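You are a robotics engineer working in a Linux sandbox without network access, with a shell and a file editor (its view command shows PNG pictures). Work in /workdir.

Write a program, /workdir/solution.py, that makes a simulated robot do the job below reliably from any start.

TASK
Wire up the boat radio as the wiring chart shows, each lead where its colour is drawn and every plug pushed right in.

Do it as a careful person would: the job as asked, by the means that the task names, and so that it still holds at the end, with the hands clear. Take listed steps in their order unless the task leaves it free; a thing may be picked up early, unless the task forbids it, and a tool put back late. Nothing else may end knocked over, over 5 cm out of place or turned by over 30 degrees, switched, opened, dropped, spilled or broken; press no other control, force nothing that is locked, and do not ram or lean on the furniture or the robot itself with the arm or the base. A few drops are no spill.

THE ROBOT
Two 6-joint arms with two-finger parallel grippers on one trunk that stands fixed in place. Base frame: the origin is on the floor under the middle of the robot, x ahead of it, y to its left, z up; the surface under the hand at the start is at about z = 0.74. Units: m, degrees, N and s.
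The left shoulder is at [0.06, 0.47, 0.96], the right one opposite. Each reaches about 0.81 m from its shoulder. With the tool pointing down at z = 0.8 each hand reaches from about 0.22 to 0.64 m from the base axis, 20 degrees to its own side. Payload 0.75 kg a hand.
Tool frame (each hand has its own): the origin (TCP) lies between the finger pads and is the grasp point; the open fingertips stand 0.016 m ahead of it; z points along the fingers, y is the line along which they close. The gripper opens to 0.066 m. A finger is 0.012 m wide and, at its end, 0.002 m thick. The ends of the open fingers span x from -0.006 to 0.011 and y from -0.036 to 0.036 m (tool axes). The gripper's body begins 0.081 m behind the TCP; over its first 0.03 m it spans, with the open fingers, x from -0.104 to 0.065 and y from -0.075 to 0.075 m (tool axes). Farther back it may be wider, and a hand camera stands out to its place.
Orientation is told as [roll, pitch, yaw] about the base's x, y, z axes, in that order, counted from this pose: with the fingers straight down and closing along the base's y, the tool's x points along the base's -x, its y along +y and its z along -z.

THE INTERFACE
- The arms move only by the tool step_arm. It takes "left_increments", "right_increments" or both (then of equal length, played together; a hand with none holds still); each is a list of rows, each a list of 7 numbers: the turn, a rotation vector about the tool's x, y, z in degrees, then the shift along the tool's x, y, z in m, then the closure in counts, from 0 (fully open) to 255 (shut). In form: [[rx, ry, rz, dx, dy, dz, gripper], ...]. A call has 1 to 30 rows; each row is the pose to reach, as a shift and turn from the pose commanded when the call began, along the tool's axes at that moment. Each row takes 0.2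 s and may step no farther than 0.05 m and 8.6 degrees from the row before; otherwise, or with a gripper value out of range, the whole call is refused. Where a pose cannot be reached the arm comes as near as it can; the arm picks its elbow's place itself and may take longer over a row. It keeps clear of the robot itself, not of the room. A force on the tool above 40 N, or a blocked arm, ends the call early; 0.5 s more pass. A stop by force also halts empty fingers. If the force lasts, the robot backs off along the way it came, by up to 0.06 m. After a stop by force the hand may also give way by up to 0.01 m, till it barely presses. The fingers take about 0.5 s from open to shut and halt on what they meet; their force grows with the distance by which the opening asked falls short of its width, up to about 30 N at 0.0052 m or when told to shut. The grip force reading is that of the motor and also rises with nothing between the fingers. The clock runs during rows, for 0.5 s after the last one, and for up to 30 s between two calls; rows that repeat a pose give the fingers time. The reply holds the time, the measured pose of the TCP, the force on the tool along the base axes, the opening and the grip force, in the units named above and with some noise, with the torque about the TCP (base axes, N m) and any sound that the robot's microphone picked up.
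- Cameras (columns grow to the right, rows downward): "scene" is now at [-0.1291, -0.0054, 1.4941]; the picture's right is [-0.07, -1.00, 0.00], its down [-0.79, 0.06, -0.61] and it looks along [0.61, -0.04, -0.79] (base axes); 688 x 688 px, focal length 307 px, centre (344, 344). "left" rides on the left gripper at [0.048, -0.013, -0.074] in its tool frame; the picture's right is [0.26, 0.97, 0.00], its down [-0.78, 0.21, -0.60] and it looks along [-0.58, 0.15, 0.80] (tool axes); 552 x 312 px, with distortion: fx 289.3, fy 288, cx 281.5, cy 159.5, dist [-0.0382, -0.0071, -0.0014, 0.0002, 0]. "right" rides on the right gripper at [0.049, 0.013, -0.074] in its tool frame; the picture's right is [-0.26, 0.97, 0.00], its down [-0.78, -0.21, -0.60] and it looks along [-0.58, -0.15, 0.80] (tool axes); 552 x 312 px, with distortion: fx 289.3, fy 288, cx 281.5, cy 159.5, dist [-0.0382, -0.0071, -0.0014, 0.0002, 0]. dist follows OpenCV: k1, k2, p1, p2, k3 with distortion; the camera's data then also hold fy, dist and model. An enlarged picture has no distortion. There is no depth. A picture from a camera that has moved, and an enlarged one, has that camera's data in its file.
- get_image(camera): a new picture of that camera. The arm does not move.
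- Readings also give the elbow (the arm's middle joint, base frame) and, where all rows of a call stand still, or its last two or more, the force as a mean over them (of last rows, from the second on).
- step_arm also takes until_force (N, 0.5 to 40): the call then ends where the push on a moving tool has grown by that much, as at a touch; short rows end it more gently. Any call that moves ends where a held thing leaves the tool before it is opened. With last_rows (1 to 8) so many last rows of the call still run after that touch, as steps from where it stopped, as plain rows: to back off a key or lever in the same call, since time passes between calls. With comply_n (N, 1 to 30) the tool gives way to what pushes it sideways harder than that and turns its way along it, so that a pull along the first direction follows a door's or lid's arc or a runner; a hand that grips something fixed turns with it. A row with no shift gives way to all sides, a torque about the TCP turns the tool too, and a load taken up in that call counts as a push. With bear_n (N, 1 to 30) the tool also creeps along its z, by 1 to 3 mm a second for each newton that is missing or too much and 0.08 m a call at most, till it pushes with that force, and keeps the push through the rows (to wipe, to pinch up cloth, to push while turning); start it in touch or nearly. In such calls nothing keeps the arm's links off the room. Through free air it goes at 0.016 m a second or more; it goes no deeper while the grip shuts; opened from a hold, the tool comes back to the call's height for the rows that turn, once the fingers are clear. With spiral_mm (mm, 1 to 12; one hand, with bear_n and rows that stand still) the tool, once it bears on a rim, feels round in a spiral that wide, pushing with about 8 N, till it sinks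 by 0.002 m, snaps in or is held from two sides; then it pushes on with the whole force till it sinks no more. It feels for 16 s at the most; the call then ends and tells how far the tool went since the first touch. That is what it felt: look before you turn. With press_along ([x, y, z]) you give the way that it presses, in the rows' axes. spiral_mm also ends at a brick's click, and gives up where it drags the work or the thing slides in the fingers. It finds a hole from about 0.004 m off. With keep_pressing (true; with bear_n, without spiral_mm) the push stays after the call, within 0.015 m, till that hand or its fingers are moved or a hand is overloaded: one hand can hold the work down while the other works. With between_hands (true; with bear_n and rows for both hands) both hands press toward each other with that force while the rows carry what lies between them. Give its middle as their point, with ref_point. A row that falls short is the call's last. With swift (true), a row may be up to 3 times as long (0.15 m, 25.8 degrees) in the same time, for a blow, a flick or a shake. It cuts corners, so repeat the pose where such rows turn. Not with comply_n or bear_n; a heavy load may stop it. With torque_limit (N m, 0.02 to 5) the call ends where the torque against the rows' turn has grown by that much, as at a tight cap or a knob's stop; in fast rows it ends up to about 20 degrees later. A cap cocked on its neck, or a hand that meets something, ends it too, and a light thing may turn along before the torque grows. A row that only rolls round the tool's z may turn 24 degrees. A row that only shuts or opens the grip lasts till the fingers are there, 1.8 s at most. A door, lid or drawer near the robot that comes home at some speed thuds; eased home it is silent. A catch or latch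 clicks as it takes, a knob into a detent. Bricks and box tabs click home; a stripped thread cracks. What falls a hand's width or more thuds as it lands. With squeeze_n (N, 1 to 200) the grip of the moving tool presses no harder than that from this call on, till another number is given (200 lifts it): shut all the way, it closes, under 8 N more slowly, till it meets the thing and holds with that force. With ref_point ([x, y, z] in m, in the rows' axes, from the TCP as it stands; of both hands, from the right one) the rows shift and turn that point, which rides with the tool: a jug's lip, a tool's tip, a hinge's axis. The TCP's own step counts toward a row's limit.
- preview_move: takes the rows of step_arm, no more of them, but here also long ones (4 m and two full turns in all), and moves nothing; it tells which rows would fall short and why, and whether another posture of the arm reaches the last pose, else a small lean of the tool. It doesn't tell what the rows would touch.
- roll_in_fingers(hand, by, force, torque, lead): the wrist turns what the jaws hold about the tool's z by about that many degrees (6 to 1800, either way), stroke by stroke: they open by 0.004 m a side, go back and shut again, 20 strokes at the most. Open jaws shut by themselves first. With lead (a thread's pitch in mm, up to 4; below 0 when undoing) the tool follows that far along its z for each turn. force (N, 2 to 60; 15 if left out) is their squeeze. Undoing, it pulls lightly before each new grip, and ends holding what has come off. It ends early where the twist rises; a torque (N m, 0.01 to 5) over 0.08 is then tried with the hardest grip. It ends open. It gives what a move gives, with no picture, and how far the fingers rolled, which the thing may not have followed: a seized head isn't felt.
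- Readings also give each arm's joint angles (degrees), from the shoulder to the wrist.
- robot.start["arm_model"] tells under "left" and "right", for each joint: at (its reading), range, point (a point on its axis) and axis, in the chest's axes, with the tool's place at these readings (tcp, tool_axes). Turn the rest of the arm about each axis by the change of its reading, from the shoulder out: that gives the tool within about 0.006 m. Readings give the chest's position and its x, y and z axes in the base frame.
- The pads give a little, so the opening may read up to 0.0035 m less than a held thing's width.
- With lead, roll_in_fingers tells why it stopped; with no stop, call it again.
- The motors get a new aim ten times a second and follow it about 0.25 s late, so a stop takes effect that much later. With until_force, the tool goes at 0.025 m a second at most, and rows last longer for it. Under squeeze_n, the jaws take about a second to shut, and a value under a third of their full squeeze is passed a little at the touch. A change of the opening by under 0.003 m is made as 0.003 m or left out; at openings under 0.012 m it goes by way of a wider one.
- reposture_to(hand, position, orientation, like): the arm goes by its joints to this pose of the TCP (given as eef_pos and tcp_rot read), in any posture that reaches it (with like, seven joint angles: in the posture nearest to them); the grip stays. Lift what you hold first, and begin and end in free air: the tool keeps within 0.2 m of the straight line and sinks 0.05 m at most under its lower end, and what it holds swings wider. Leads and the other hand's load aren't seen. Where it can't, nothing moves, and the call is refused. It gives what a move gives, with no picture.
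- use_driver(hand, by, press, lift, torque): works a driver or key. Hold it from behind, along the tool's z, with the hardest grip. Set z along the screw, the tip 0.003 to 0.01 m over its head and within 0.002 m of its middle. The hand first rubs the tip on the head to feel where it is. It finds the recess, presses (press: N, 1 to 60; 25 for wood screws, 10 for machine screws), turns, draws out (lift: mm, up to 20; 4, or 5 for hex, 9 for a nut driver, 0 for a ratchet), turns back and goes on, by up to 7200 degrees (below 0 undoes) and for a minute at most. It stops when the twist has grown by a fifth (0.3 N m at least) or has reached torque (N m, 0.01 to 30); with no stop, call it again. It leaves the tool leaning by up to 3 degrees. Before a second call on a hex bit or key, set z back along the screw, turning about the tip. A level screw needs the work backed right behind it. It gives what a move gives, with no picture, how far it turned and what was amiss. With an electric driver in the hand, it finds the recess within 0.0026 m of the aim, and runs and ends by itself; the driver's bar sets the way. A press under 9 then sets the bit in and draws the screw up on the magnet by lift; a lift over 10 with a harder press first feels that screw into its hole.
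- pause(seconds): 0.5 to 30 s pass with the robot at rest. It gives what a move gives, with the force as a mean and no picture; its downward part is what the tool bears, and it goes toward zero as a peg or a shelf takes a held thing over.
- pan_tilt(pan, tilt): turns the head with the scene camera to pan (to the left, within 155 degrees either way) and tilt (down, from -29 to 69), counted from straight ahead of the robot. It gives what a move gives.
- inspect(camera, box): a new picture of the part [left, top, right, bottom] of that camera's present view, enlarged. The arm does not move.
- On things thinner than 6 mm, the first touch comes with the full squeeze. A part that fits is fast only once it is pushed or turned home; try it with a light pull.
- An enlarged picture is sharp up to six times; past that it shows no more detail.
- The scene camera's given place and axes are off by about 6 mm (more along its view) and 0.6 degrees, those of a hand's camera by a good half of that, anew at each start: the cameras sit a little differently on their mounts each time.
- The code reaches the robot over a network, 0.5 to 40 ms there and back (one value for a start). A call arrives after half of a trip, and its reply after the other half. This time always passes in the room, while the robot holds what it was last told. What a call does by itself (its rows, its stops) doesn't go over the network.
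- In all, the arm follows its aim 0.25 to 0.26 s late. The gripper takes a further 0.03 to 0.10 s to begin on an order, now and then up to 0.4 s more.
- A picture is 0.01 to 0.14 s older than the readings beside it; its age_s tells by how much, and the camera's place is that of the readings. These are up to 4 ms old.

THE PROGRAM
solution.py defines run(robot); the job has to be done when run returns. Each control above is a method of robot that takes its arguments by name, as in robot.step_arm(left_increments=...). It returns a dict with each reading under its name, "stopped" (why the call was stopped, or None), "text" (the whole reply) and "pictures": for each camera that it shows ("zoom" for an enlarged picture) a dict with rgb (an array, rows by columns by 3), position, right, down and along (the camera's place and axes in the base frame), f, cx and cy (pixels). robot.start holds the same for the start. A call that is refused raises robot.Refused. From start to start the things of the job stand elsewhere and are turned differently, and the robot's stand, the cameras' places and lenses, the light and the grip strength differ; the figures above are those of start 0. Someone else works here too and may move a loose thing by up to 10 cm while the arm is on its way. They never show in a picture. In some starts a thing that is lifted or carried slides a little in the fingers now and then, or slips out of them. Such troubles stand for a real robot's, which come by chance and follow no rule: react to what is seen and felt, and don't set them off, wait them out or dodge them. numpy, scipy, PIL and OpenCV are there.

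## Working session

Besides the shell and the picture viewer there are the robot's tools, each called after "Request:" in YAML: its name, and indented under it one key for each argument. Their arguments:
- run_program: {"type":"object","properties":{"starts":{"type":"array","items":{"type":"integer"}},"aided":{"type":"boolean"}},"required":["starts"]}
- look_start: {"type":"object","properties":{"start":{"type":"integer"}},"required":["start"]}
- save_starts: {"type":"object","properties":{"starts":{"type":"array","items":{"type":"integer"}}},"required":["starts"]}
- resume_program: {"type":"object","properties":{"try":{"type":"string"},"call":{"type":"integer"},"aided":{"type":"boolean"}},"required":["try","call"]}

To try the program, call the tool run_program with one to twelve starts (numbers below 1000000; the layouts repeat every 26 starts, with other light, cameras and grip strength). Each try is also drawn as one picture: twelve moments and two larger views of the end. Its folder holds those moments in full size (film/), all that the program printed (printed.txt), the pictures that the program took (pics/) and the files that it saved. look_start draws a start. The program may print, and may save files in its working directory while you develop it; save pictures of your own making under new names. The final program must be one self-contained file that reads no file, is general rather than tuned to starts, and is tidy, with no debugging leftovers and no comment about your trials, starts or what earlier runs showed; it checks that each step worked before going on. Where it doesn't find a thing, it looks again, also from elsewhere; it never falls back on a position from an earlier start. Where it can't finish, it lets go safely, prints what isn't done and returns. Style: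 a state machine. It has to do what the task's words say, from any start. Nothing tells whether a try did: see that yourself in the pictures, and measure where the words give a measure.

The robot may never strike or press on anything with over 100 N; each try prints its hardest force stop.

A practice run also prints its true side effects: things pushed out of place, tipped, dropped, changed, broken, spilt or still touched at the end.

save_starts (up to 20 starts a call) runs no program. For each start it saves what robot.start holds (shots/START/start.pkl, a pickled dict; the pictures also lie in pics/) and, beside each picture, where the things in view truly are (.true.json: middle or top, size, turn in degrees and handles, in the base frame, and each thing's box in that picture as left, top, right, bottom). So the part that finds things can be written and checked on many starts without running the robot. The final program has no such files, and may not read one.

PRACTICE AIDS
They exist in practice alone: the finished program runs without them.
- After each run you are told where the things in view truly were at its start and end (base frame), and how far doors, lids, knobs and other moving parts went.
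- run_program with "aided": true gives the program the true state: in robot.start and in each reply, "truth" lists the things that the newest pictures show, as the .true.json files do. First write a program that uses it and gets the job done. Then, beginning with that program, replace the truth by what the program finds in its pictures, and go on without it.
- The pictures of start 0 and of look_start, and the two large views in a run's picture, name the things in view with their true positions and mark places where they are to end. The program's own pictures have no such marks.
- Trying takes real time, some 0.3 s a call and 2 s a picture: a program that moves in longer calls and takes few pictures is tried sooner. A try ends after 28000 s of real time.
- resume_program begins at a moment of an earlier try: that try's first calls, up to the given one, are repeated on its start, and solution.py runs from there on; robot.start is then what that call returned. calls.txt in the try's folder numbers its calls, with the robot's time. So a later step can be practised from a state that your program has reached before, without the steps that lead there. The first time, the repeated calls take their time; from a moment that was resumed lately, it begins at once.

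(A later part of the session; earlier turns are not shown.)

```bash
cd /workdir && cat src/e_table.py src/dev.py exp.py exp_retry.py
```

```text
# ---------------------------------------------------------------- the leads on the table

COLOURS = ("yellow", "red", "green", "white", "blue")
PLUG_Z = TABLE_Z + PLUG_HALF[2]
CORD_LENGTH, CORD_RADIUS = 0.38, 0.0025
GAP_BIAS = {"yellow": 4e-4, "red": 0.0, "green": 1e-4, "white": -4e-4, "blue": -1.5e-4}     # how a seated plug looks
WOOD = np.array([170.0, 120.0, 70.0])
SWATCHES = (("yellow", (255, 208, 45)), ("yellow", (200, 150, 25)), ("yellow", (250, 220, 100)),
            ("red", (210, 50, 35)), ("red", (230, 85, 65)), ("green", (35, 148, 58)), ("green", (75, 150, 70)),
            ("blue", (45, 105, 215)), ("blue", (70, 110, 175)), ("white", (255, 250, 250)), ("white", (195, 175, 150)),
            (None, WOOD), (None, (215, 160, 100)), (None, (110, 70, 30)), (None, (90, 70, 50)), (None, (45, 45, 50)))


def classify(rgb, wood):
    """For each colour the index in COLOURS, or -1 for anything else; wood is the table's colour there."""
    def traits(colour):
        return np.concatenate([chroma(colour), 0.16 * np.log(np.sum(colour, -1, keepdims=True) + 20.0)], -1)
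    seen = traits(np.asarray(rgb, np.float32) * (WOOD / np.maximum(wood, 10)).astype(np.float32))
    nearest = np.argmin([((seen - traits(swatch)) ** 2).sum(-1) for _, swatch in SWATCHES], axis=0)
    return np.array([COLOURS.index(name) if name else -1 for name, _ in SWATCHES])[nearest]


def cord_between(a, b):
    """Points along the likely course of a cord between two plugs."""
    ends = [plug.apply([SLEEVE[:, 0].min(), 0, 0]) for plug in (a, b)]
    t = np.linspace(0, 1, 60)[:, None]
    for reach in np.arange(0.05, 0.26, 0.01):
        course = ((1 - t) ** 3 * ends[0] + 3 * (1 - t) ** 2 * t * (ends[0] - reach * a.R[:, 0])
                  + 3 * (1 - t) * t ** 2 * (ends[1] - reach * b.R[:, 0]) + t ** 3 * ends[1])
        if np.linalg.norm(np.diff(course, axis=0), axis=1).sum() > CORD_LENGTH:
            break
    return np.vstack([a.p, course, b.p])


class Table:
    """What the scene camera shows of the leads: a map from above, the loose plugs and the filled sockets."""

    STEP = 0.001

    def __init__(self, views, panel, wiring, seats, tried=()):
        self.views, self.frame, self.eye, self.wiring = views, panel.frame, views[0].pose.p, wiring
        first, last = panel.frame.local(panel.sockets[[0, -1]])[:, 1]
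        self.corner = np.array([-0.008, first + 0.21])
        xs, ys = np.meshgrid(np.arange(self.corner[0], -0.32, -self.STEP),
                             np.arange(self.corner[1], last - 0.17, -self.STEP), indexing="ij")
        self.grid = self.frame.apply(np.stack([xs, ys, np.full_like(xs, PLUG_Z - SOCKET_Z)], -1))
        image, seen = mosaic(views, self.grid)
        wood = np.ma.median(np.ma.array(image, mask=np.dstack([~seen] * 3))[20:260], axis=0)
        self.wood = median_filter(wood.filled(np.median(image[seen], axis=0)), (81, 1), mode="nearest")
        self.labels = np.where(seen, classify(image, self.wood), -1)
        self.masks = {colour: cv2.morphologyEx((self.labels == k).astype(np.uint8), cv2.MORPH_OPEN, np.ones((3, 3))) > 0
                      for k, colour in enumerate(COLOURS)}
        self.gaps = {k: self.gap_at(seat, wiring[k]) for k, seat in seats.items()
                     if self.is_filled(seat, wiring[k], k in tried)}
        self.stiff = np.reshape([seats[k].ahead(x).p for k in self.gaps for x in (-0.035, -0.025, -0.015, 0)], (-1, 3))
        self.begun = {wiring[k] for k in self.gaps}
        self.hanging = self.taken_by(self.begun) & (xs > -0.12)
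        self.loose = []
        for colour in COLOURS:
            self.loose += [(colour, plug) for plug in self.find_plugs(colour)[:self.unseen()[colour]]]

    def unseen(self):
        """How many plugs of each colour are not accounted for."""
        seen = [self.wiring[k] for k in self.gaps] + [colour for colour, _ in self.loose]
        return Counter(self.wiring) - Counter(seen)

    def plugs_of(self, colour):
        """The loose plugs of one colour."""
        return [plug for name, plug in self.loose if name == colour]

    def add_plugs(self, other):
        """Takes over the missing plugs that another view of the table shows."""
        for colour, plug in other.loose:
            if self.unseen()[colour] and all(apart(plug.p, known.p) > 0.02 for known in self.plugs_of(colour)):
                self.loose.append((colour, plug))

    def pixels(self, points):
        """Column and row of the map at which points of the room show."""
        flat = meet_plane(self.eye, np.asarray(points) - self.eye, PLUG_Z * UP, UP)
        return ((self.corner - self.frame.local(flat)[..., :2]) / self.STEP)[..., ::-1]

    def lookup(self, chart, points):
        u, v = np.moveaxis(np.round(self.pixels(points)).astype(int), -1, 0)
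        return chart[np.clip(v, 0, chart.shape[0] - 1), np.clip(u, 0, chart.shape[1] - 1)]

    def best_view(self, point):
        return min(self.views, key=lambda view: np.abs(view.project(point) - np.array(view.rgb.shape[1::-1]) / 2).max())

    def silhouette(self, plug, corner, shape):
        mask = np.zeros(shape, np.uint8)
        for part in (BODY, SLEEVE, np.vstack([hoop(-0.025, 0.0025), hoop(-0.034, 0.0025)])):
            hull = cv2.convexHull(np.round((self.pixels(plug.apply(part)) - corner) * 8).astype(np.int32))
            cv2.fillConvexPoly(mask, hull, 1, shift=3)
        return mask

    def find_plugs(self, colour):
        """The poses of the plugs of one colour that lie on the table, the surest first."""
        own = (self.labels == COLOURS.index(colour)).astype(np.float32)
        bare = (self.labels < 0).astype(np.float32)
        density = cv2.GaussianBlur(cv2.filter2D(own, -1, disc(9)), (0, 0), 2)
        peaks = np.argwhere((density == cv2.dilate(density, np.ones((15, 15)))) & (density > 0.45))
        own, bare = np.pad(own, 60), np.pad(bare, 60)
        found = []
        for v, u in sorted(peaks, key=lambda vu: -density[tuple(vu)])[:8]:
            guesses = []
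            for yaw in range(0, 360, 12):
                inside = self.silhouette(Pose(self.grid[v, u], heading(yaw)), [u - 42, v - 42], (85, 85))
                around = cv2.dilate(inside, disc(5).astype(bool).astype(np.uint8)) - cv2.dilate(inside, np.ones((3, 3)))
                window = np.s_[v + 8:v + 113, u + 8:u + 113]
                score = (cv2.matchTemplate(own[window] - bare[window], np.float32(inside / inside.sum()), cv2.TM_CCORR)
                         - cv2.matchTemplate(own[window], np.float32(around / around.sum()), cv2.TM_CCORR))
                _, best, _, (du, dv) = cv2.minMaxLoc(score)
                place = self.grid[v, u] - self.frame.R @ [dv - 10, du - 10, 0] * self.STEP
                guesses.append((best, Pose(place, heading(yaw))))
            found.append(max(guesses, key=lambda guess: guess[0]))
        plugs = []
        for score, guess in sorted(found, key=lambda guess: -guess[0]):
            if score > 0.35 and all(np.linalg.norm(guess.p - other.p) > 0.015 for other in plugs):
                plug, share = fit_plug(self.best_view(guess.p), colour, guess, [0.002, 0.002, 0.0005, 2, 2, 6], 0.003)
                plug = plug if share > 0.5 else guess
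                plugs.append(Pose([*plug.p[:2], PLUG_Z], heading(yaw_of(plug.R))))
        return plugs

    def is_filled(self, seat, colour, tried):
        """Whether a plug of this colour hides a socket's hole; where one was put in, cords may hide part of it."""
        hole = [[PLUG_HALF[0], y, z] for y in (-0.002, 0, 0.002) for z in (-0.002, 0, 0.002)]
        top = [[x, y, PLUG_HALF[2]] for x in np.linspace(-0.012, 0.008, 6) for y in np.linspace(-0.006, 0.006, 5)]
        view, wood, own = self.best_view(seat.p), self.wood[int(self.pixels(seat.p)[0])], COLOURS.index(colour)
        hole, top = (classify(view.sample(seat.apply([points]))[0], wood) for points in (hole, top))
        if tried:
            return np.mean(hole >= 0) > 0.6 and np.mean(top == own) > 0.3
        return np.mean(hole == own) > 0.75 and np.mean(top == own) > 0.7

    def gap_at(self, seat, colour):
        """How far a plug looks to be out of its seat, at whichever of its ends that is more."""
        view = self.best_view(seat.p)
        plug, _ = fit_plug(view, colour, seat, [0.003, 0.0005, 0.0004, 8, 1.5, 1.5], 0.005)
        home, out, seen = (view.project(pose.apply([[0.015, 0, 0], [-0.015, 0, 0]]) + np.outer((0.008, 0), UP))
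                           for pose in (seat, seat.ahead(-0.001), plug))
        return max(0.001 * ((seen - home) * (out - home)).sum(1) / ((out - home) ** 2).sum(1)) - GAP_BIAS[colour]

    def taken_by(self, colours):
        return sum((self.masks[colour] for colour in colours), np.zeros(self.labels.shape, int)) > 0

    def room(self, colour):
        """For each point of the map, how far it is from the leads of the other colours."""
        return cv2.distanceTransform(np.uint8(~self.taken_by(set(COLOURS) - {colour})), cv2.DIST_L2, 3) * self.STEP

    def lying_on(self, colour):
        """The colours of the leads that cross over this one and so cut it in two on the map."""
        count, parts, stats, _ = cv2.connectedComponentsWithStats(np.uint8(self.labels == COLOURS.index(colour)))
        beside = sum((cv2.distanceTransform((parts != k).astype(np.uint8), cv2.DIST_L2, 3) < 13).astype(int)
                     for k in range(1, count) if stats[k, cv2.CC_STAT_AREA] > 80)
        return {name for name, mask in self.masks.items() if name != colour and np.sum(mask & (beside > 1)) > 25}

    def along_cord(self, colour):
        """Poses like a lying plug's at places on a lead's cord where it is free of the other leads."""
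        own = np.uint8(self.masks[colour])
        depth = cv2.distanceTransform(own, cv2.DIST_L2, 3)
        plain = (cv2.dilate(depth, np.ones((31, 31))) < 5.5) & (self.room(colour) > 0.018)
        middles = (depth == cv2.dilate(depth, np.ones((3, 3)))) & (depth > 0) & plain
        poses = []
        for v, u in np.argwhere(middles[12:-12, 12:-12]) + 12:
            near = np.argwhere(own[v - 12:v + 13, u - 12:u + 13]) - 12
            spread, axes = np.linalg.eigh(np.cov(near.T))
            if spread[1] > 30 > 6 * spread[0] and all(apart(self.grid[v, u], pose.p) > 0.02 for pose in poses):
                way = self.frame.R[:, :2] @ axes[:, 1]
                place = meet_plane(self.eye, self.grid[v, u] - self.eye, (TABLE_Z + CORD_RADIUS) * UP, UP)
                poses.append(Pose([*place[:2], PLUG_Z], heading(np.degrees(np.arctan2(way[1], way[0])))))
        return poses

    def obstruction(self, plug, along):
        """The share of the fingers' way, at this spot along a plug, that cords on the table or in the air take up."""
        low = [[along + x, side * y, z] for x in np.linspace(-0.012, 0.008, 11) for side in (-1, 1)
               for y in (0.010, 0.013, 0.016, 0.019) for z in (-0.005, 0.002, 0.010)]
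        high = [[along + x, y, z] for x in np.linspace(-0.03, 0.01, 9) for y in np.linspace(-0.026, 0.026, 14)
                for z in (0.022, 0.032)]
        seated = (np.abs(plug.local(self.stiff)[:, :2] - [along - 0.012, 0]) < [0.028, 0.036]).all(1)
        beside = cv2.dilate(self.silhouette(plug, [0, 0], self.labels.shape), np.ones((5, 5))) == 0
        return float(np.mean(self.lookup(self.taken_by(COLOURS) & beside, plug.apply(low)))
                     + 1.5 * np.mean(self.lookup(self.hanging & beside, plug.apply(high))) + 0.12 * seated.sum())

    def is_pinned(self, colour, plug):
        """Whether a cord that is plugged in lies across a plug's neck, where it would hook when the plug is lifted."""
        neck = [[x, y, 0] for x in np.arange(-0.05, -0.012, 0.002) for y in (-0.006, 0, 0.006)]
        return self.lookup(self.taken_by(self.begun - {colour}), plug.apply(neck)).sum() > 2

    def is_flanked(self, colour, plug):
        """Whether a cord that is plugged in runs so close along a plug that the fingers would pinch it too."""
        between = [[x, y, -0.003] for x in np.arange(-0.014, 0.009, 0.002) for y in np.arange(-0.015, 0.016, 0.002)]
        return self.lookup(self.taken_by(self.begun - {colour}), plug.apply(between)).sum() > 3

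    def cover(self, colour, plug):
        """The share of a plug that other leads hide."""
        inside = cv2.erode(self.silhouette(plug, [0, 0], self.labels.shape), np.ones((3, 3))) > 0
        return float(np.sum(self.taken_by(set(COLOURS) - {colour}) & inside) / max(inside.sum(), 1))


# ---------------------------------------------------------------- dev harness
import pickle, time, traceback, os, io, hashlib, zlib, copy
np.set_printoptions(precision=4, suppress=True, linewidth=200)
BLOBS = '/workdir/blobs'


class Spy:
    def __init__(s, robot):
        s.robot, s.start, s.Refused = robot, robot.start, robot.Refused
        s.log = []; s.truth = robot.start.get('truth'); s.t = 0; s.notes = []; s.base = 0; s.lines = []; s.job = None; s.state = ''
    def __getattr__(s, name):
        if name.startswith('__'): raise AttributeError(name)
        def call(**k):
            r = getattr(s.robot, name)(**k)
            if r.get('truth'): s.truth = r['truth']
            s.t = r.get('time_s', s.t)
            keep = {a: b for a, b in r.items() if a not in ('pictures', 'truth')}
            s.log.append((name, k, keep))
            if r.get('stopped'): s.say('STOP', r['stopped'])
            if 'sound' in r and r['sound']: s.say('SOUND', r['sound'])
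            return r
        return call
    @property
    def n(s): return s.base + len(s.log)
    def say(s, *a):
        with open('trace.txt', 'a') as f: f.write('%4d %6.1f %s\n' % (s.n, s.t, ' '.join(map(str, a))))
    def plugs(s, col): return [t for t in (s.truth or []) if t['name'] == col + ' radio plug']
    def save(s): dump((s.log, s.notes), 'log.pkl')


class _P(pickle.Pickler):
    def persistent_id(s, o):
        if isinstance(o, Spy): return ('robot',)
        if isinstance(o, type) and globals().get(o.__name__) is o and o.__module__ == __name__: return ('class', o.__name__)
        if isinstance(o, np.ndarray) and o.nbytes > 100000:
            key = hashlib.md5(o.tobytes()).hexdigest() + str(o.shape[0])
            path = f'{BLOBS}/{key}.npy'
            if not os.path.exists(path):
                os.makedirs(BLOBS, exist_ok=True); np.save(path, o)
            return ('blob', key)
        return None

def dump(o, path):
    with open(path, 'wb') as f: _P(f, protocol=4).dump(o)

def load(path, robot=None):
    class U(pickle.Unpickler):
        def persistent_load(s, pid):
            return robot if pid[0] == 'robot' else np.load(f'{BLOBS}/{pid[1]}.npy') if pid[0] == 'blob' else globals()[pid[1]]
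    with open(path, 'rb') as f: return U(f).load()

def true_pose(t):
    return Pose(t['centre'], heading(t['yaw'] + 90))

def mm(v): return (np.asarray(v) * 1000).round(1)

def show(m):
    return (f"{m.cost:.1f} {m.colour} {m.plug.p[:2].round(3)} yaw{yaw_of(m.plug.R):.0f} {m.arm.side} lean{np.degrees(np.arccos(-m.grip.R[2,2])):.0f}{'B' if m.grip.R[1,1]<0 else ''} land{m.landing} -> "
            + (f"S{m.socket}{' RESEAT' * m.in_socket}" if m.socket is not None else f"{m.spot.p[:2].round(2)} yaw{yaw_of(m.spot.R):.0f}") + ('' if m.tail is None else f" tail{m.tail[:2].round(2)}"))

STATES = 'clear_view read_chart find_sockets calibrate survey look_closer choose take take_cord draw_out hoist lay_down line_up enter push_home let_go recover put_back lower report'.split()

def slim(job):
    j = copy.copy(job)
    for k in STATES: j.__dict__.pop(k, None)
    return j

def dev_run(robot, resume=None, stop_after=None, script=None, inject=None):
    global fit_plug, print
    spy = Spy(robot); plain_fit = fit_plug; plain_print = print
    def fit(view, colour, guess, doubt, reach, shown=None):
        plug, share = plain_fit(view, colour, guess, doubt, reach, shown)
        if hasattr(view, 'tool') and spy.job.move is not None:
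            job = spy.job; ts = spy.plugs(job.move.colour)
            t = min(ts, key=lambda t: np.linalg.norm(np.array(t['centre']) - plug.p)) if ts else None
            spy.notes.append(dict(kind='fit', state=spy.state, n=spy.n, view=copy.copy(view), guess=guess, doubt=doubt, reach=reach, plug=plug, share=share, truth=t,
                                  colour=job.move.colour, hold=job.hold, side=job.move.arm.side, socket=job.move.socket, width=job.move.arm.width))
            d = guess.inverse() @ plug
            spy.say('  fit share %.2f moved' % share, mm(d.p), turn_of(d.R).round(1), 'w %.1f' % (job.move.arm.width * 1000), *(['vs truth', mm(plug.p - t['centre']), round(wrap(yaw_of(plug.R) - t['yaw'] - 90), 1), round(90 + np.degrees(np.arcsin(plug.R[2, 0])) - t['tilt'], 1)] if t else []))
        return plug, share
    fit_plug = fit
    def print(*a): spy.say('PRINT', *a); plain_print(*a) if not str(a[0]).startswith('the chart') else None
    plain_shove = Job.shove
    def shove(job, *a, **k):
        r = plain_shove(job, *a, **k); arm = job.move.arm
        spy.say('  shove %.0f N' % a[1][1], 'at', mm(job.target.local((arm.tool @ job.hold).apply([PIN_TIP, 0, 0])) - [0.015, 0, 0]), 'F', arm.force.round(0), 'w %.1f' % (arm.width * 1000))
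        return r
    Job.shove = shove
    plain_locate = Panel.locate
    def locate(panel, view, reach):
        before = view.pose; r = plain_locate(panel, view, reach); job = spy.job
        if job.target is not None: spy.say('  locate', len(r[0]), 'shift', mm(job.target.local((before @ view.pose.inverse() @ job.target).p)))
        return r
    Panel.locate = locate
    if resume:
        spy.base = resume[1]; job = load('/workdir/%s/ck_%d.pkl' % resume, spy)
    else: job = Job(spy)
    spy.job = job; count = [0]
    def step(state):
        spy.state = job.first_state = state.__name__
        if spy.state in ('survey', 'choose', 'line_up', 'enter', 'recover', 'report'): dump(slim(job), 'ck_%d.pkl' % spy.n)
        spy.say(spy.state.replace('_cord', ' CORD'), show(job.move) if spy.state.startswith('take') else '')
        t0 = time.process_time()
        try: nxt = state()
        except (Trouble, spy.Refused): raise
        except Exception: spy.say(traceback.format_exc()); raise
        if spy.state == 'choose' and time.process_time() - t0 > 6: spy.say('  SLOW choose %.1f' % (time.process_time() - t0))
        if spy.state == 'calibrate': spy.say('  frame', mm(job.panel.frame.p), round(yaw_of(job.panel.frame.R), 2), mm(job.panel.sockets[[0, 4, 9]]).tolist())
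        if spy.state == 'survey':
            spy.say('  gaps', ' '.join('%d:%.1f' % (k, g * 1000) for k, g in job.table.gaps.items()), 'loose', ''.join(c[0] for c, _ in job.table.loose), 'cpu %.1f' % (time.process_time() - t0))
            if spy.truth: spy.say('  true', ' '.join('%s%.0f%s' % (t['name'][0], 505 - t['centre'][0] * 1000, '' if abs(t['tilt'] - 90) < 2 and abs(t['yaw'] + 90) < 2 else '(%.0f,%.0f)' % (t['yaw'] + 90, t['tilt'] - 90)) for t in sorted(spy.truth, key=lambda t: -t['centre'][1]) if t['name'].endswith('plug') and t['centre'][2] > 0.77))
            spy.notes.append(dict(kind='survey', n=spy.n, truth=spy.truth, views=job.table.views))
            count[0] += 1
            if stop_after and count[0] > stop_after: dump(slim(job), 'ck_%d.pkl' % spy.n); return None
        return nxt
    def traced(name):
        plain = getattr(job, name)
        def state(): return step(plain)
        state.__name__ = name
        return state
    first = getattr(job, 'first_state', 'clear_view')
    for name in STATES: setattr(job, name, traced(name))
    job.clear_view = getattr(job, first)
    if inject: inject(job, spy)
    try: script(job, spy) if script else job.run()
    except Exception: spy.say(traceback.format_exc()); raise
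    finally: spy.save()
def run(robot): dev_run(robot)
def inject(job, spy):
    global find_socket_row
    count = Counter(); plain_add = Panel.add; plain_row = find_socket_row
    def add(panel, arm, view, reach):
        count['add'] += 1
        if count['add'] == 11: raise Trouble('injected calibration failure')
        return plain_add(panel, arm, view, reach)
    def row(*a):
        count['row'] += 1
        if count['row'] == 3: raise Trouble('injected row failure')
        return plain_row(*a)
    Panel.add = add; find_socket_row = row
def run(robot): dev_run(robot, inject=inject, stop_after=4)
```

```bash
cd /workdir && cat src/a_base.py src/b_arm.py
```

```text
"""Wires the boat radio: reads the chart, then plugs in the five leads one plug at a time.

Lengths are in metres and angles in degrees unless a name says otherwise. A plug's frame has its
origin in the middle of the plug's body and its x along the pin.
"""
import itertools
from collections import Counter
from contextlib import suppress
from dataclasses import dataclass, replace
from functools import partial

import cv2
import numpy as np
from scipy.ndimage import map_coordinates, median_filter
from scipy.optimize import least_squares
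from scipy.spatial.transform import Rotation

TABLE_Z = 0.74
SOCKET_Z = TABLE_Z + 0.04
SOCKETS = 10
SIDES = {"left": 1.0, "right": -1.0}
DOWN = np.diag([-1.0, 1.0, -1.0])
UP = np.array([0.0, 0.0, 1.0])
OPEN_WIDTH = 0.0665
MOUNT_DOUBT = np.array([0.0025, 0.0025, 0.005, 0.35, 0.35, 0.35])


# ---------------------------------------------------------------- geometry

def turn(vector):
    """Rotation matrix of a rotation vector in degrees."""
    return cv2.Rodrigues(np.radians(np.asarray(vector, float)))[0]


def turn_of(matrix):
    """Rotation vector, in degrees, of a rotation matrix."""
    return Rotation.from_matrix(matrix).as_rotvec(degrees=True)


def heading(yaw):
    return turn([0, 0, yaw])


def yaw_of(axes):
    return float(np.degrees(np.arctan2(axes[1, 0], axes[0, 0])))


def wrap(angle):
    return (angle + 180.0) % 360.0 - 180.0


def apart(a, b):
    """The level distance between two points."""
    return float(np.hypot(*(a - b)[:2]))


def hand_axes(yaw, pitch, roll=0.0):
    """Tool axes for fingers that lean forward by pitch, rolled about the level direction yaw."""
    return heading(yaw) @ turn([roll, 0, 0]) @ turn([0, -pitch, 0]) @ DOWN


class Pose:
    """A place p and axes R (as columns)."""

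    def __init__(self, p, R):
        self.p, self.R = np.asarray(p, float), np.asarray(R, float)

    def __matmul__(self, other):
        return Pose(self.p + self.R @ other.p, self.R @ other.R)

    def inverse(self):
        return Pose(-self.R.T @ self.p, self.R.T)

    def apply(self, points):
        return np.asarray(points, float) @ self.R.T + self.p

    def local(self, points):
        return (np.asarray(points, float) - self.p) @ self.R

    def shifted(self, shift):
        return Pose(self.p + shift, self.R)

    def ahead(self, x, y=0.0, z=0.0):
        return Pose(self.apply([x, y, z]), self.R)

    def rolled(self, angle):
        return Pose(self.p, self.R @ turn([angle, 0, 0]))

    def nudged(self, change):
        """Moved by change[:3] and turned by change[3:], both along its own axes."""
        return self @ Pose(change[:3], turn(change[3:]))


class View:
    """A picture with its camera; `given` is the camera's pose as read, `pose` as corrected."""

    def __init__(self, picture):
        self.rgb = np.ascontiguousarray(picture["rgb"], dtype=np.uint8)
        axes = np.array([picture["right"], picture["down"], picture["along"]], float).T
        self.given = self.pose = Pose(picture["position"], Rotation.from_matrix(axes).as_matrix())
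        self.focal = np.array([picture["f"], picture.get("fy", picture["f"])], float)
        self.centre = np.array([picture["cx"], picture["cy"]], float) - 0.5
        self.dist = np.array(picture.get("dist", np.zeros(5)), float)

    def project(self, points, pose=None):
        local = (pose or self.pose).local(points)
        flat = local[..., :2] / np.maximum(local[..., 2:], 1e-3)
        if self.dist.any():
            k1, k2, p1, p2 = self.dist[:4]
            x, y = flat[..., 0], flat[..., 1]
            r2 = np.minimum(x * x + y * y, 2.0)
            gain = 1 + k1 * r2 + k2 * r2 * r2
            flat = np.stack([x * gain + 2 * p1 * x * y + p2 * (r2 + 2 * x * x),
                             y * gain + p1 * (r2 + 2 * y * y) + 2 * p2 * x * y], -1)
        return self.centre + self.focal * flat

    def holds(self, pixels, margin=1):
        height, width = self.rgb.shape[:2]
        return ((pixels >= margin) & (pixels <= np.array([width, height]) - 1 - margin)).all(-1)

    def sample(self, grid):
        """The colours at a 2-D grid of points, and which of the points are in the picture."""
        pixels = self.project(grid).astype(np.float32)
        return cv2.remap(self.rgb, pixels, None, cv2.INTER_LINEAR), self.holds(pixels)


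def mosaic(views, grid):
    """Several pictures laid on one grid of points, each point from the picture it is deepest in."""
    image = np.zeros(grid.shape, np.uint8)
    best = np.zeros(grid.shape[:2], np.float32)
    for view in views:
        colours, seen = view.sample(grid)
        pixels = view.project(grid)
        inside = np.minimum(pixels, np.array(view.rgb.shape[1::-1]) - pixels).min(-1) * seen
        image[inside > best] = colours[inside > best]
        best = np.maximum(best, inside)
    return image, best > 0


def meet_plane(origin, directions, point, normal):
    reach = ((point - origin) @ normal) / (directions @ normal)
    return origin + directions * reach[..., None]


class Trouble(Exception):
    """A step did not work; the message says which."""


# ---------------------------------------------------------------- arms

class Arm:
    """One arm, steered in joint space so that friction and the joints' zero errors are made up for.

    `q` holds the true joint angles: the readings plus `offset`, which the calibration finds.
    """

    JOINTS = [0, 1, 3, 4, 5, 6]
    STIFFNESS = np.array([75.0, 265.0, 250.0, 70.0, 150.0, 20.0])   # N m per radian
    FRICTION = np.array([0.18, 0.85, 0.55, 0.32, 0.32, 0.35])       # lag of a moving joint
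    WAIST_TORQUE = 9.0                                              # N m; under more, the arm counts as blocked

    FINGER_EDGES = np.array([[[0.0120, 0.0440, -0.003], [0.0080, 0.0352, 0.0168]],     # of an open finger
                             [[0.0090, 0.0335, 0.0163], [-0.0018, 0.0334, 0.0167]],
                             [[-0.0018, 0.0334, 0.0167], [-0.0053, 0.0340, 0.0028]]])

    def __init__(self, robot, side):
        self.robot, self.side, self.sign = robot, side, SIDES[side]
        model = robot.start["arm_model"][side]
        chest = np.array(robot.start["chest position"])
        self.zero = np.array(model["at"])[self.JOINTS]
        self.limits = np.array(model["range"])[self.JOINTS]
        self.points = np.array(model["point"])[self.JOINTS] + chest
        axes = np.array(model["axis"])[self.JOINTS]
        self.axes = axes / np.linalg.norm(axes, axis=1, keepdims=True)
        self.rest = Pose(np.array(model["tcp"]) + chest,
                         Rotation.from_matrix(np.array(model["tool_axes"]).T).as_matrix())
        self.links = np.linalg.norm(np.diff(self.points[[1, 2, 4]], axis=0), axis=1)
        self.offset = np.zeros(6)
        self.mount_error = self.finger_error = np.zeros(6)
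        self.closure = 0
        self.lag = np.stack([np.zeros(6), self.FRICTION], 1)        # per joint: sag, friction
        self.lag_cov = np.tile(np.diag([0.3, 0.12]) ** 2, (6, 1, 1))
        self.read(robot.start)
        self.aim = self.reading.copy()
        self.mount = self.forward(self.reading).inverse() @ View(robot.start["pictures"][side]).given

    # ------------------------------------------------ kinematics

    def forward(self, q, jacobian=False):
        R, shift, axes, points = np.eye(3), np.zeros(3), [], []
        for axis, point, angle in zip(self.axes, self.points, np.radians(q - self.zero)):
            axes.append(R @ axis)
            points.append(R @ point + shift)
            R = R @ cv2.Rodrigues(axis * angle)[0]
            shift = points[-1] - R @ point
        tool = Pose(shift, R) @ self.rest
        if not jacobian:
            return tool
        axes = np.array(axes)
        return tool, np.vstack([np.cross(axes, tool.p - np.array(points)).T, axes.T])

    def inverse(self, pose, seed):
        """Joint angles near seed for a tool pose, or None."""
        q = np.array(seed, float)
        for _ in range(50):
            tool, J = self.forward(q, True)
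            miss = np.r_[pose.p - tool.p, cv2.Rodrigues(pose.R @ tool.R.T)[0].ravel()]
            if np.abs(miss).max() < 2e-5:
                return q
            step = np.degrees(np.linalg.solve(J.T @ J + 1e-6 * np.eye(6), J.T @ miss))
            q += step * min(1.0, 25.0 / np.abs(step).max())
        return None

    def to_wrist(self, pose):
        return pose.p - np.linalg.norm(self.rest.p - self.points[4]) * pose.R[:, 2] - self.points[1]

    def stretch(self, pose):
        """The share of the arm's full length that a tool pose takes."""
        return np.linalg.norm(self.to_wrist(pose)) / self.links.sum()

    def posture(self, pose):
        """The joint angles for a tool pose with the elbow up and the wrist bent down, or None."""
        if not 0.27 < self.stretch(pose) < 0.988:
            return None
        upper, fore = self.links
        out = self.to_wrist(pose)
        span = np.linalg.norm(out)

        def slope(v):
            return np.degrees(np.arctan2(v[2], np.hypot(v[0], v[1])))

        def signed(a, b, axis):
            a, b = a - axis * (a @ axis), b - axis * (b @ axis)
            return np.degrees(np.arctan2(np.cross(a, b) @ axis, a @ b))

        rest_upper, rest_fore = self.points[2] - self.points[1], self.points[4] - self.points[2]
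        level = np.cross(self.axes[1], UP)
        rest_rise = [np.degrees(np.arctan2(v[2], v @ level)) for v in (rest_upper, rest_fore)]
        rise = slope(out) + np.degrees(np.arccos((upper ** 2 + span ** 2 - fore ** 2) / (2 * upper * span)))
        fall = slope(out) - np.degrees(np.arccos((fore ** 2 + span ** 2 - upper ** 2) / (2 * fore * span)))
        q = self.zero.copy()
        q[0] += signed(level, out, self.axes[0])
        q[1] += rest_rise[0] - rise
        q[2] += rest_rise[1] - fall - (rest_rise[0] - rise)
        for joint, column in ((3, 2), (4, 2), (5, 0)):
            tool, J = self.forward(q, True)
            q[joint] = wrap(q[joint] + signed(tool.R[:, column], pose.R[:, column], J[3:, joint]))
        q = self.inverse(pose, q)
        if q is None:
            return None
        q[3:] = wrap(q[3:] if wrap(q[4]) > 0 else q[3:] * [1, -1, 1] + [180, 0, 180])
        return q if self.leeway(q) > 2 and q[4] > 5 else None

    def leeway(self, q):
        """How far the joints are from the ends of their ranges."""
        return min((q - self.limits[:, 0]).min(), (self.limits[:, 1] - q).min())

    def awkwardness(self, q):
        """Grows as a joint nears its end, the wrist comes straight or the forearm and the hand are rolled far."""
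        if q is None or self.leeway(q) < 5.5 or q[4] < 12 or abs(q[3]) > 125:
            return np.inf
        return max(0.0, 20 - q[4]) / 6 + max(0.0, abs(q[3]) - 80) / 30 + max(0.0, abs(q[5]) - 135) / 20

    # ------------------------------------------------ readings

    def read(self, reply):
        side = self.side
        place = np.array(reply[side + "_eef_pos"])
        axes = Rotation.from_euler("xyz", reply[side + "_tcp_rot"], degrees=True).as_matrix() @ DOWN
        coarse = np.array(reply[side + "_joint angles"])[self.JOINTS]
        self.reading = self.refine(coarse, Pose(place, axes), 0.06)
        self.width = float(reply[side + "_gripper_width"])
        self.force = np.array(reply.get(side + "_mean force", reply[side + "_contact_force"]), float)

    def refine(self, coarse, pose, angle_noise):
        """Joint readings are rounded; the tool's pose tells the rest."""
        tool, J = self.forward(coarse, True)
        system = np.vstack([np.radians(J[:3]) / 1e-4, J[3:] / angle_noise, np.eye(6) / 0.06])
        miss = np.r_[(pose.p - tool.p) / 1e-4, turn_of(pose.R @ tool.R.T) / angle_noise, np.zeros(6)]
        return coarse + np.linalg.lstsq(system, miss, rcond=None)[0]

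    @property
    def q(self):
        return self.reading + self.offset

    @property
    def tool(self):
        return self.forward(self.q)

    def camera_at(self, reading, offset=None, mount_error=None):
        offset = self.offset if offset is None else offset
        mount_error = self.mount_error if mount_error is None else mount_error
        return (self.forward(reading + offset) @ self.mount).nudged(mount_error)

    def look(self, box=None):
        """A picture from the hand's camera, with the camera's and the tool's true poses."""
        if box is None:
            view = View(self.robot.get_image(camera=self.side)["pictures"][self.side])
        else:
            view = View(self.robot.inspect(camera=self.side, box=box)["pictures"]["zoom"])
        view.reading = self.reading = self.refine(self.reading, view.given @ self.mount.inverse(), 0.03)
        view.pose, view.tool = self.camera_at(view.reading), self.tool
        return view

    def find_fingers(self, views):
        """Finds where the camera sits on the hand from the outline of the open, black fingers."""
        bright = np.zeros(views[0].rgb.shape[:2], bool)
        for view in views:
            level = cv2.GaussianBlur(view.rgb.max(-1).astype(np.float32), (0, 0), 0.7)
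            bright |= level > (np.median(level[:90, 150:400]) + np.percentile(level, 20)) / 2
        parts = cv2.connectedComponents(bright.astype(np.uint8))[1]
        beyond = (parts == np.bincount(parts[:40].ravel(), minlength=2)[1:].argmax() + 1).astype(np.uint8)
        gap = cv2.distanceTransform(beyond, cv2.DIST_L2, 5) - cv2.distanceTransform(1 - beyond, cv2.DIST_L2, 5)
        gap = cv2.GaussianBlur(gap - 0.5 * np.sign(gap), (0, 0), 0.8).astype(float)
        part = np.linspace(0.12, 0.88, 7)[:, None, None]
        points = (self.FINGER_EDGES[:, 0] * (1 - part) + self.FINGER_EDGES[:, 1] * part).reshape(-1, 3)
        points = np.vstack([points, points * [1, -1, 1]])

        def misses(x):
            pixels = views[0].project(points, self.mount.nudged(x * MOUNT_DOUBT))
            return map_coordinates(gap, pixels.T[::-1], order=1, mode="nearest")

        x = np.zeros(6)
        for softness in (4.0, 1.0):
            x = least_squares(lambda y: np.r_[misses(y), 0.5 * y], x, loss="soft_l1", f_scale=softness).x
        if np.mean(np.abs(misses(x)) < 1.0) < 0.8 or np.abs(x).max() > 5:
            return False
        self.mount_error = self.finger_error = x * MOUNT_DOUBT
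        return True

    def finger_misses(self, mount_error):
        """By what angles, in radians, a camera error puts the fingertips off where they were seen."""
        tips = np.vstack([self.FINGER_EDGES[1], self.FINGER_EDGES[1] * [1, -1, 1]])
        seen, guessed = (self.mount.nudged(error).local(tips) for error in (self.finger_error, mount_error))
        return (seen[:, :2] / seen[:, 2:] - guessed[:, :2] / guessed[:, 2:]).ravel()

    # ------------------------------------------------ motion

    def send(self, aims):
        """Plays motor aims (joint angles as read), one a row; returns the last reply."""
        for first in range(0, len(aims), 30):
            origin = self.forward(self.aim).inverse()
            steps = [origin @ self.forward(aim) for aim in aims[first:first + 30]]
            rows = [[*map(float, turn_of(s.R)), *map(float, s.p), int(self.closure)] for s in steps]
            reply = self.robot.step_arm(**{self.side + "_increments": rows})
            self.read(reply)
            if "out of reach" in reply["text"]:
                reply["stopped"] = reply["stopped"] or "a pose is out of reach"
            if reply["stopped"]:
                self.aim = self.reading.copy()
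                self.lag[:, 0] = 0.0
                self.lag_cov[:, 0, 0] += 1.0
                break
            self.aim = np.array(aims[first:first + 30][-1])
        return reply

    def spaced(self, aims):
        """The same way with rows put in wherever a step would be too long."""
        result, before = [], self.aim
        for aim in aims:
            step = self.forward(before).inverse() @ self.forward(aim)
            count = int(max(np.linalg.norm(step.p) / 0.04, np.linalg.norm(turn_of(step.R)) / 7.0)) + 1
            result += [before + (aim - before) * (i + 1) / count for i in range(count)]
            before = aim
        return result

    def line(self, goal, speed, easing):
        """Joint angles along a straight way of the tool point to goal, easing off over so many rows at both ends."""
        start = self.q
        a, b = self.forward(start), self.forward(goal)
        work = max(np.linalg.norm(b.p - a.p) / speed, np.linalg.norm(turn_of(a.R.T @ b.R)) / 6.0,
                   np.abs(goal - start).max() / 9.0)
        pace = np.convolve(np.r_[0.5, np.ones(max(0, int(np.ceil(work - 1.4)))), 0.6, 0.25, 0.06], np.ones(easing))
        way = []
        for part in np.cumsum(pace) / pace.sum():
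            q = start + (goal - start) * part
            for _ in range(3):
                tool, J = self.forward(q, True)
                A = J[:3, :3]
                q[:3] += np.degrees(np.linalg.solve(A.T @ A + 1e-4 * np.eye(3),
                                                    A.T @ (a.p + (b.p - a.p) * part - tool.p)))
            way.append(q)
        return way

    def follow(self, way, push=None):
        """Goes along true joint angles; each joint's aim leads by its lag, and by what push needs."""
        sag, friction = self.lag.T
        lead = np.clip(self.aim - self.reading - sag, -friction, friction) * 0.6
        anchor, sense, aims = self.q, np.zeros(6), []
        for i, q in enumerate(way):
            ahead = way[min(i + 1, len(way) - 1)] if i else way[min(2, len(way) - 1)]
            moving = np.abs(ahead - anchor) > 0.05
            sense = np.where(moving, np.sign(ahead - anchor), sense)
            anchor = np.where(np.abs(q - anchor) > 0.05, q, anchor)
            aim = q - self.offset + sag + np.where(sense != 0, sense * friction, lead)
            if push is not None:
                aim = aim + np.degrees(self.forward(q, True)[1][:3].T @ push[i] / self.STIFFNESS)
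            aims.append(aim)
        before = self.reading
        reply = self.send(self.spaced(aims))
        if not reply["stopped"] and push is None:
            self.learn(np.where((self.reading - before) * sense > 0.1, sense, 0.0), sense)
        return reply

    def learn(self, moved, asked):
        """Kalman update of each joint's sag and friction from how far it rests behind its aim."""
        self.lag_cov += np.diag([0.06, 0.015]) ** 2
        for j, behind in enumerate(self.aim - self.reading):
            H = np.array([1.0, asked[j]])
            surprise = behind - H @ self.lag[j]
            if (moved[j] or surprise * asked[j] > 0) and abs(surprise) < 2.0:
                gain = self.lag_cov[j] @ H / (H @ self.lag_cov[j] @ H + 0.1 ** 2)
                self.lag[j] += gain * surprise
                self.lag_cov[j] -= np.outer(gain, H @ self.lag_cov[j])
        self.lag[:, 1] = np.clip(self.lag[:, 1], 0.4 * self.FRICTION, 2.0 * self.FRICTION)

    def move(self, pose, speed=0.035, within=None, easing=1):
        """Takes the tool straight to a pose; with `within`, it goes on until it is that near."""
        goal = self.posture(pose)
        if goal is None:
            raise Trouble(f"the {self.side} arm cannot reach {pose.p.round(3)}")
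        for _ in range(4):
            reply = self.follow(self.line(goal, speed, easing))
            if reply["stopped"]:
                raise Trouble(f"the {self.side} arm was stopped: {reply['stopped']}")
            if within is None or np.linalg.norm(self.tool.p - pose.p) < within:
                break

    def press(self, poses, pushes):
        """Aims at one pose after the other, each a short way on, while pushing with a force for each."""
        way = [self.q]
        for pose in poses:
            q = self.inverse(pose, way[-1])
            way.append(way[-1] if q is None or np.abs(q - way[-1]).max() > 30 else q)
        return self.follow(way[1:], push=np.asarray(pushes))

    def ask_jaws(self, opening):
        """The jaws go to this width with the next move; a width of 0 shuts them."""
        self.closure = int(round(255 * np.clip(1 - opening / OPEN_WIDTH, 0, 1)))

    def set_jaws(self, opening):
        """Lets the arm come to rest, then moves the jaws alone."""
        rest = self.reading + self.lag[:, 0]
        if np.abs(self.aim - rest).max() > 2.0:
            self.send(self.spaced([self.aim + (rest - self.aim) * part for part in (0.25, 0.5, 0.75, 1.0)]))
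        self.ask_jaws(opening)
        return self.send(self.spaced([rest]) + [rest] * 2)
```

```bash
cd /workdir && cat src/d_plug.py; sed -n 1,60p src/c_panel.py; cat t33.py t39.py; ls runs/048_start80723 runs/048_start80669; cat runs/048_start80723/printed.txt runs/048_start80669/printed.txt
```

```text
# ---------------------------------------------------------------- a plug in a picture

PLUG_HALF = np.array([0.015, 0.008, 0.008])
PLUG_ROUNDING = 0.0025
PIN_LENGTH = 0.010
PIN_TIP = PLUG_HALF[0] + PIN_LENGTH
HUES = {"red": (358, 19), "yellow": (54, 16), "green": (128, 42), "blue": (225, 30)}       # middle and half width
RIM_MIRROR = {"red": 2e-4, "green": 2e-4, "blue": 2e-4, "yellow": 1e-4, "white": 0.5e-4}   # rim that mirrors the table


def hoop(x, radius):
    angle = np.linspace(0, 2 * np.pi, 24, endpoint=False)
    return np.stack([np.full(24, x), radius * np.cos(angle), radius * np.sin(angle)], 1)


def rounded_box(half, rounding):
    height = np.linspace(-1, 1, 240)
    angle = np.arange(240) * np.pi * (3 - np.sqrt(5))
    ball = np.stack([np.sqrt(1 - height ** 2) * np.cos(angle), np.sqrt(1 - height ** 2) * np.sin(angle), height], 1)
    return ball * rounding + np.sign(ball) * (half - rounding)


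BODY = rounded_box(PLUG_HALF, PLUG_ROUNDING)
SLEEVE = np.vstack([hoop(-PLUG_HALF[0], 0.005), hoop(-0.025, 0.003)])


def outline(view, plug):
    """Points of the plug (in its own frame) that lie on its outline, with their outward normals."""
    parts = [(shape, view.project(plug.apply(shape)).astype(np.float32)) for shape in (BODY, SLEEVE)]
    points, normals = [], []
    for (shape, pixels), (_, other), count in zip(parts, parts[::-1], (72, 30)):
        hull = cv2.convexHull(pixels, returnPoints=False)[:, 0]
        hull = np.r_[hull, hull[0]]
        sides = np.diff(pixels[hull], axis=0)
        length = np.r_[0, np.cumsum(np.linalg.norm(sides, axis=1))]
        at = (np.arange(count) + 0.5) * length[-1] / count
        point = np.stack([np.interp(at, length, shape[hull, k]) for k in range(3)], 1)
        side = sides[np.searchsorted(length, at) - 1]
        cover = cv2.convexHull(other)
        free = np.array([cv2.pointPolygonTest(cover, tuple(map(float, pixel)), True) < -length[-1] / 100
                         for pixel in view.project(plug.apply(point))])
        free &= point[:, 0] > SLEEVE[:, 0].min() + 0.001
        points.append(point[free])
        normals.append((side[:, ::-1] * [1, -1] / np.linalg.norm(side, axis=1, keepdims=True))[free])
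    return np.vstack(points), np.vstack(normals)


def not_hidden(hold, camera):
    """A test for which points of a held plug the camera sees past the nearer finger (all in tool axes)."""
    def shown(points):
        points = hold.apply(points)
        hidden = np.zeros(len(points), bool)
        for y in np.sign(camera[1]) * PLUG_HALF[1] * np.array([0.97, 1.3]):
            part = np.clip((y - points[:, 1]) / (camera[1] - points[:, 1]), 0, 1)
            x, _, z = (points + (camera - points) * part[:, None]).T
            hidden |= (z < 0.018) & (x > -0.008) & (x < 0.0135 + 0.1 * np.maximum(0, -z))
        return ~hidden
    return shown


def chroma(rgb):
    """Hue and saturation as two numbers that shading does not change."""
    rgb = np.asarray(rgb, np.float32)
    red, green, blue = np.moveaxis(rgb / (rgb.sum(-1, keepdims=True) + 12), -1, 0)
    return np.stack([(red - green) * 0.707, (red + green - 2 * blue) * 0.408], -1)


def own_shades(view, plug, colour):
    """The palest and the deepest shade of its colour that the plug's top and rear show, or None."""
    top = [[x, y, 0.008] for x in np.linspace(-0.012, 0.012, 9) for y in np.linspace(-0.005, 0.005, 5)]
    rear = [[-0.014, y, z] for z in np.linspace(-0.005, 0.005, 5) for y in np.linspace(-0.005, 0.005, 5)]
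    pixels = view.sample(plug.apply([top + rear]))[0].astype(np.float32)
    hue, saturation, value = cv2.cvtColor(pixels, cv2.COLOR_RGB2HSV)[0].T
    if colour == "white":
        own = (saturation < 0.36) & (value > 100)
    else:
        own = (np.abs(wrap(hue - HUES[colour][0])) < HUES[colour][1]) & (saturation > 0.22) & (value > 35)
    if own.mean() < 0.2:
        return None
    ranked = pixels[0, own][np.argsort(saturation[own])]
    return np.array([np.median(part, axis=0) for part in np.array_split(ranked, 3)[::2]])


def edge_scores(view, pixels, normals, steps, shades):
    """How much each step along each normal looks like the rim of a thing of those shades."""
    stride = steps[1] - steps[0]
    span = np.r_[steps[0] - stride * np.arange(4, 0, -1), steps, steps[-1] + stride * np.arange(1, 5)]
    places = (pixels[:, None] + normals[:, None] * span[:, None]).astype(np.float32)
    profile = cv2.remap(view.rgb, places, None, cv2.INTER_LINEAR).astype(np.float32)
    count = len(steps)
    inner, outer = (np.mean([profile[:, k:k + count] for k in ks], axis=0) for ks in ((1, 2, 3), (5, 6, 7)))
    slope = np.linalg.norm(np.sqrt(profile[:, 3:3 + count]) - np.sqrt(profile[:, 5:5 + count]), axis=-1)
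    pale, deep = chroma(shades)

    def likeness(rgb):
        apart = chroma(rgb) - pale
        part = np.clip(apart @ (deep - pale) / (np.sum((deep - pale) ** 2) + 1e-6), 0, 1)
        apart = np.linalg.norm(apart - part[..., None] * (deep - pale), axis=-1) / 0.09
        return np.clip(rgb.sum(-1) / (0.3 * shades.sum(1).min()), 0, 1) ** 2 / (1 + apart ** 4)

    score = likeness(inner) * (1.25 - likeness(outer)) * np.tanh(slope / 1.2) / 1.25
    return score * view.holds(places[:, 4:-4]), slope


def common_shift(score, normals, blur):
    """For each outline point, the step along its normal under the best shift of the whole outline."""
    count = score.shape[1] // 2
    spread = cv2.GaussianBlur(score, (0, 1), blur, sigmaY=1e-3)
    shifts = np.mgrid[-count:count + 1, -count:count + 1].reshape(2, -1).T
    shifts = shifts[np.linalg.norm(shifts, axis=1) <= count]
    steps = np.round(shifts @ normals.T).astype(int) + count
    return steps[spread[np.arange(len(score)), steps].sum(1).argmax()]


def fit_plug(view, colour, guess, doubt, reach, shown=None):
    """The plug's pose that best fits its outline, and the share of the outline that was found.

    `doubt` is how far the guess may be off along and about the plug's axes, `reach` how far from the
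    guessed outline to look, and `shown` tells which points of the plug the fingers do not hide.
    """
    doubt = np.asarray(doubt, float)
    scale = view.focal[0] / np.linalg.norm(guess.p - view.pose.p)
    stride = max(0.6, 0.0002 * scale)
    x, share = np.zeros(6), 0.0
    for stage, search in enumerate(np.minimum(reach, (reach, max(reach / 2, 0.002), 0.002, 0.0015, 0.001))):
        plug = guess.nudged(x * doubt)
        points, normals = outline(view, plug)
        if shown is not None:
            points, normals = points[shown(points)], normals[shown(points)]
        pixels = view.project(plug.apply(points))
        count = int(max(search * scale / stride, 4))
        steps = np.arange(-count, count + 1) * stride
        shades = own_shades(view, plug, colour)
        if shades is None:
            return guess, 0.0
        score, slope = edge_scores(view, pixels, normals, steps, shades)
        crest = np.zeros(score.shape, bool)
        crest[:, 1:-1] = (slope[:, 1:-1] >= slope[:, :-2]) & (slope[:, 1:-1] > slope[:, 2:])
        score = cv2.dilate(score, np.ones((1, 3))) * crest
        rows = np.arange(len(score))
        expected = common_shift(score, normals, 0.0008 * scale / stride) if stage == 0 else count
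        near = 1 / (1 + ((np.arange(len(steps)) - np.c_[expected]) * stride / (0.002 * scale)) ** 2)
        best = np.clip((score * near).argmax(1), 1, len(steps) - 2)
        before, here, after = (slope[rows, best + k] for k in (-1, 0, 1))
        between = 0.5 * (before - after) / np.minimum(before - 2 * here + after, -1e-6)
        offset = steps[best] + stride * np.clip(between, -1, 1)
        weight = score[rows, best] * (score[rows, best] > 0.08)
        rim = (pixels * normals).sum(1) + offset + RIM_MIRROR[colour] * scale
        noise = (0.0006 if stage < 2 else 0.0003) * scale

        def misses(y):
            return ((view.project(guess.nudged(y * doubt).apply(points)) * normals).sum(1) - rim) / noise

        for tolerance in (reach * scale / noise if stage == 0 else 2.0, 2.0, 1.0, 1.0):
            miss = misses(x)
            J = np.stack([(misses(x + step) - miss) / 0.01 for step in 0.01 * np.eye(6)], 1)
            W = weight / (1 + (miss / tolerance) ** 2)
            x = x - np.linalg.solve(J.T @ (J * W[:, None]) + np.eye(6), J.T @ (W * miss) + x)
        share = float(np.mean((weight > 0) & (np.abs(misses(x)) * noise < max(0.0006 * scale, 1.0))))
    return guess.nudged(x * doubt), share


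# ---------------------------------------------------------------- the devices' fronts

def plane_grid(frame, along, up, step):
    """Points of a vertical plane, laid out as the robot sees them: columns run toward its right."""
    ys, zs = np.meshgrid(np.arange(along[1], along[0], -step), np.arange(up[1], up[0], -step))
    return frame.apply(np.stack([np.zeros_like(ys), ys, zs], -1))


def disc(outer, inner=0.0):
    size = int(np.ceil(outer))
    radius = np.hypot(*np.mgrid[-size:size + 1, -size:size + 1])
    kernel = ((radius <= outer) & (radius >= inner)).astype(np.float32)
    return kernel / kernel.sum()


def peak_offset(scores, x, y):
    """Where a peak lies between the samples."""
    def vertex(a, b, c):
        return 0.5 * (a - c) / min(a - 2 * b + c, -1e-9)
    return np.array([x + vertex(*scores[y, x - 1:x + 2]), y + vertex(*scores[y - 1:y + 2, x])])


def detail(image):
    """Print and rings with shading and colour cast taken out."""
    grey = np.sqrt(cv2.cvtColor(image, cv2.COLOR_RGB2GRAY).astype(np.float32) + 5)
    return cv2.GaussianBlur(grey, (0, 0), 1.5) - cv2.GaussianBlur(grey, (0, 0), 6)


def find_rings(views, frame, depth):
    """Rays of the scene camera to dark holes in even, grey rings, best first."""
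    step = 0.00075
    grid = plane_grid(frame, (-0.62, 0.62), (-depth, depth), step)
    image, seen = mosaic(views, grid)
    grey = cv2.cvtColor(image, cv2.COLOR_RGB2GRAY).astype(np.float32)
    band = disc(0.0078 / step, 0.0048 / step)
    ring = cv2.filter2D(grey, -1, band)
    spread = np.sqrt(np.maximum(cv2.filter2D(grey * grey, -1, band) - ring * ring, 0))
    hole = cv2.filter2D(grey, -1, disc(0.0024 / step))
    inner = cv2.erode(seen.astype(np.uint8), np.ones((25, 25)), borderValue=0)
    score = (ring - hole - 1.5 * spread) / (ring + 20) * inner
    peaks = np.argwhere((score == cv2.dilate(score, np.ones((21, 21)))) & (score > 0.15))
    peaks = sorted(peaks, key=lambda yx: -score[tuple(yx)])[:30]
    contrast = cv2.filter2D(grey, -1, disc(0.0065 / step, 0.0035 / step)) - cv2.filter2D(grey, -1, disc(0.0032 / step))
    points = []
    for y, x in peaks:
        dy, dx = np.unravel_index(contrast[y - 2:y + 3, x - 2:x + 3].argmax(), (5, 5))
        u, v = peak_offset(contrast, x + dx - 2, y + dy - 2)
        points.append(grid[0, 0] - step * (u * frame.R[:, 1] + v * UP))
    return np.array(points).reshape(-1, 3) - views[0].pose.p


def find_socket_row(views, frame, depth):
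    """The row's frame (x into the sockets, y to the left) and the sockets' places, left to right."""
    origin = views[0].pose.p
    spots = meet_plane(origin, find_rings(views, frame, depth), SOCKET_Z * UP, UP)
    row = []
    for a, b in itertools.combinations(spots, 2):
        along = (b - a) / np.linalg.norm(b - a)
import sys,glob,json; sys.path.insert(0,'.')
from lib import *
import lib
def pic(path):
    d=json.load(open(path+'.json')); d['rgb']=cv2.imread(path+'.png')[...,::-1]; return d
ck=sorted(glob.glob('runs/036_start2767/ck_*.pkl'),key=lambda s:int(s.split('_')[-1][:-4]))[-1]
job=load(ck); P=job.panel
for n in (473,509,532,578,618,647):
    views=[]
    for k in range(3):
        v=View(pic(f'runs/035_start2767/pics/{n+k}_zoom')); v.pose=P.geometry(P.errors)[0]@P.eye.inverse()@v.given; views.append(v)
    T=Table(views,P,job.wiring,{k:job.planner.seat(k) for k in range(10)})
    print(n,{k:round(g*1000,2) for k,g in T.gaps.items()})
for n in ('623_left','629_left'): print(pic('runs/035_start2767/pics/'+n)['position'])
import sys,glob,json; sys.path.insert(0,'.')
from lib import *
np.set_printoptions(precision=4,suppress=True,linewidth=160)
def pic(path):
    d=json.load(open(path+'.json')); d['rgb']=cv2.imread(path+'.png')[...,::-1]; return d
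views=[View(pic(f'runs/041_start23/pics/{n:03d}_zoom')) for n in (13,14,15,16)]
f0=Pose([0.53, 0, SOCKET_Z], np.eye(3))
print(meet_plane(views[0].pose.p, find_rings(views,f0,0.12), SOCKET_Z*UP, UP))
frame,row=find_socket_row(views,f0,0.12); print(frame.p,yaw_of(frame.R)); print(row)
print(meet_plane(views[0].pose.p, find_rings(views,frame,0.025), SOCKET_Z*UP, UP))
frame,row=find_socket_row(views,frame,0.025); print(frame.p,yaw_of(frame.R)); print(row)
runs/048_start80669:
calls.txt
film
film.png
pics
printed.txt
solution.py

runs/048_start80723:
calls.txt
film
film.png
pics
printed.txt
solution.py
the chart shows, from left to right: yellow, yellow, red, red, green, white, blue, green, white, blue
not done: green in socket 8
the chart shows, from left to right: yellow, yellow, red, red, green, white, blue, green, white, blue
take: the green plug sits badly in the fingers
done: all ten plugs are right in
```

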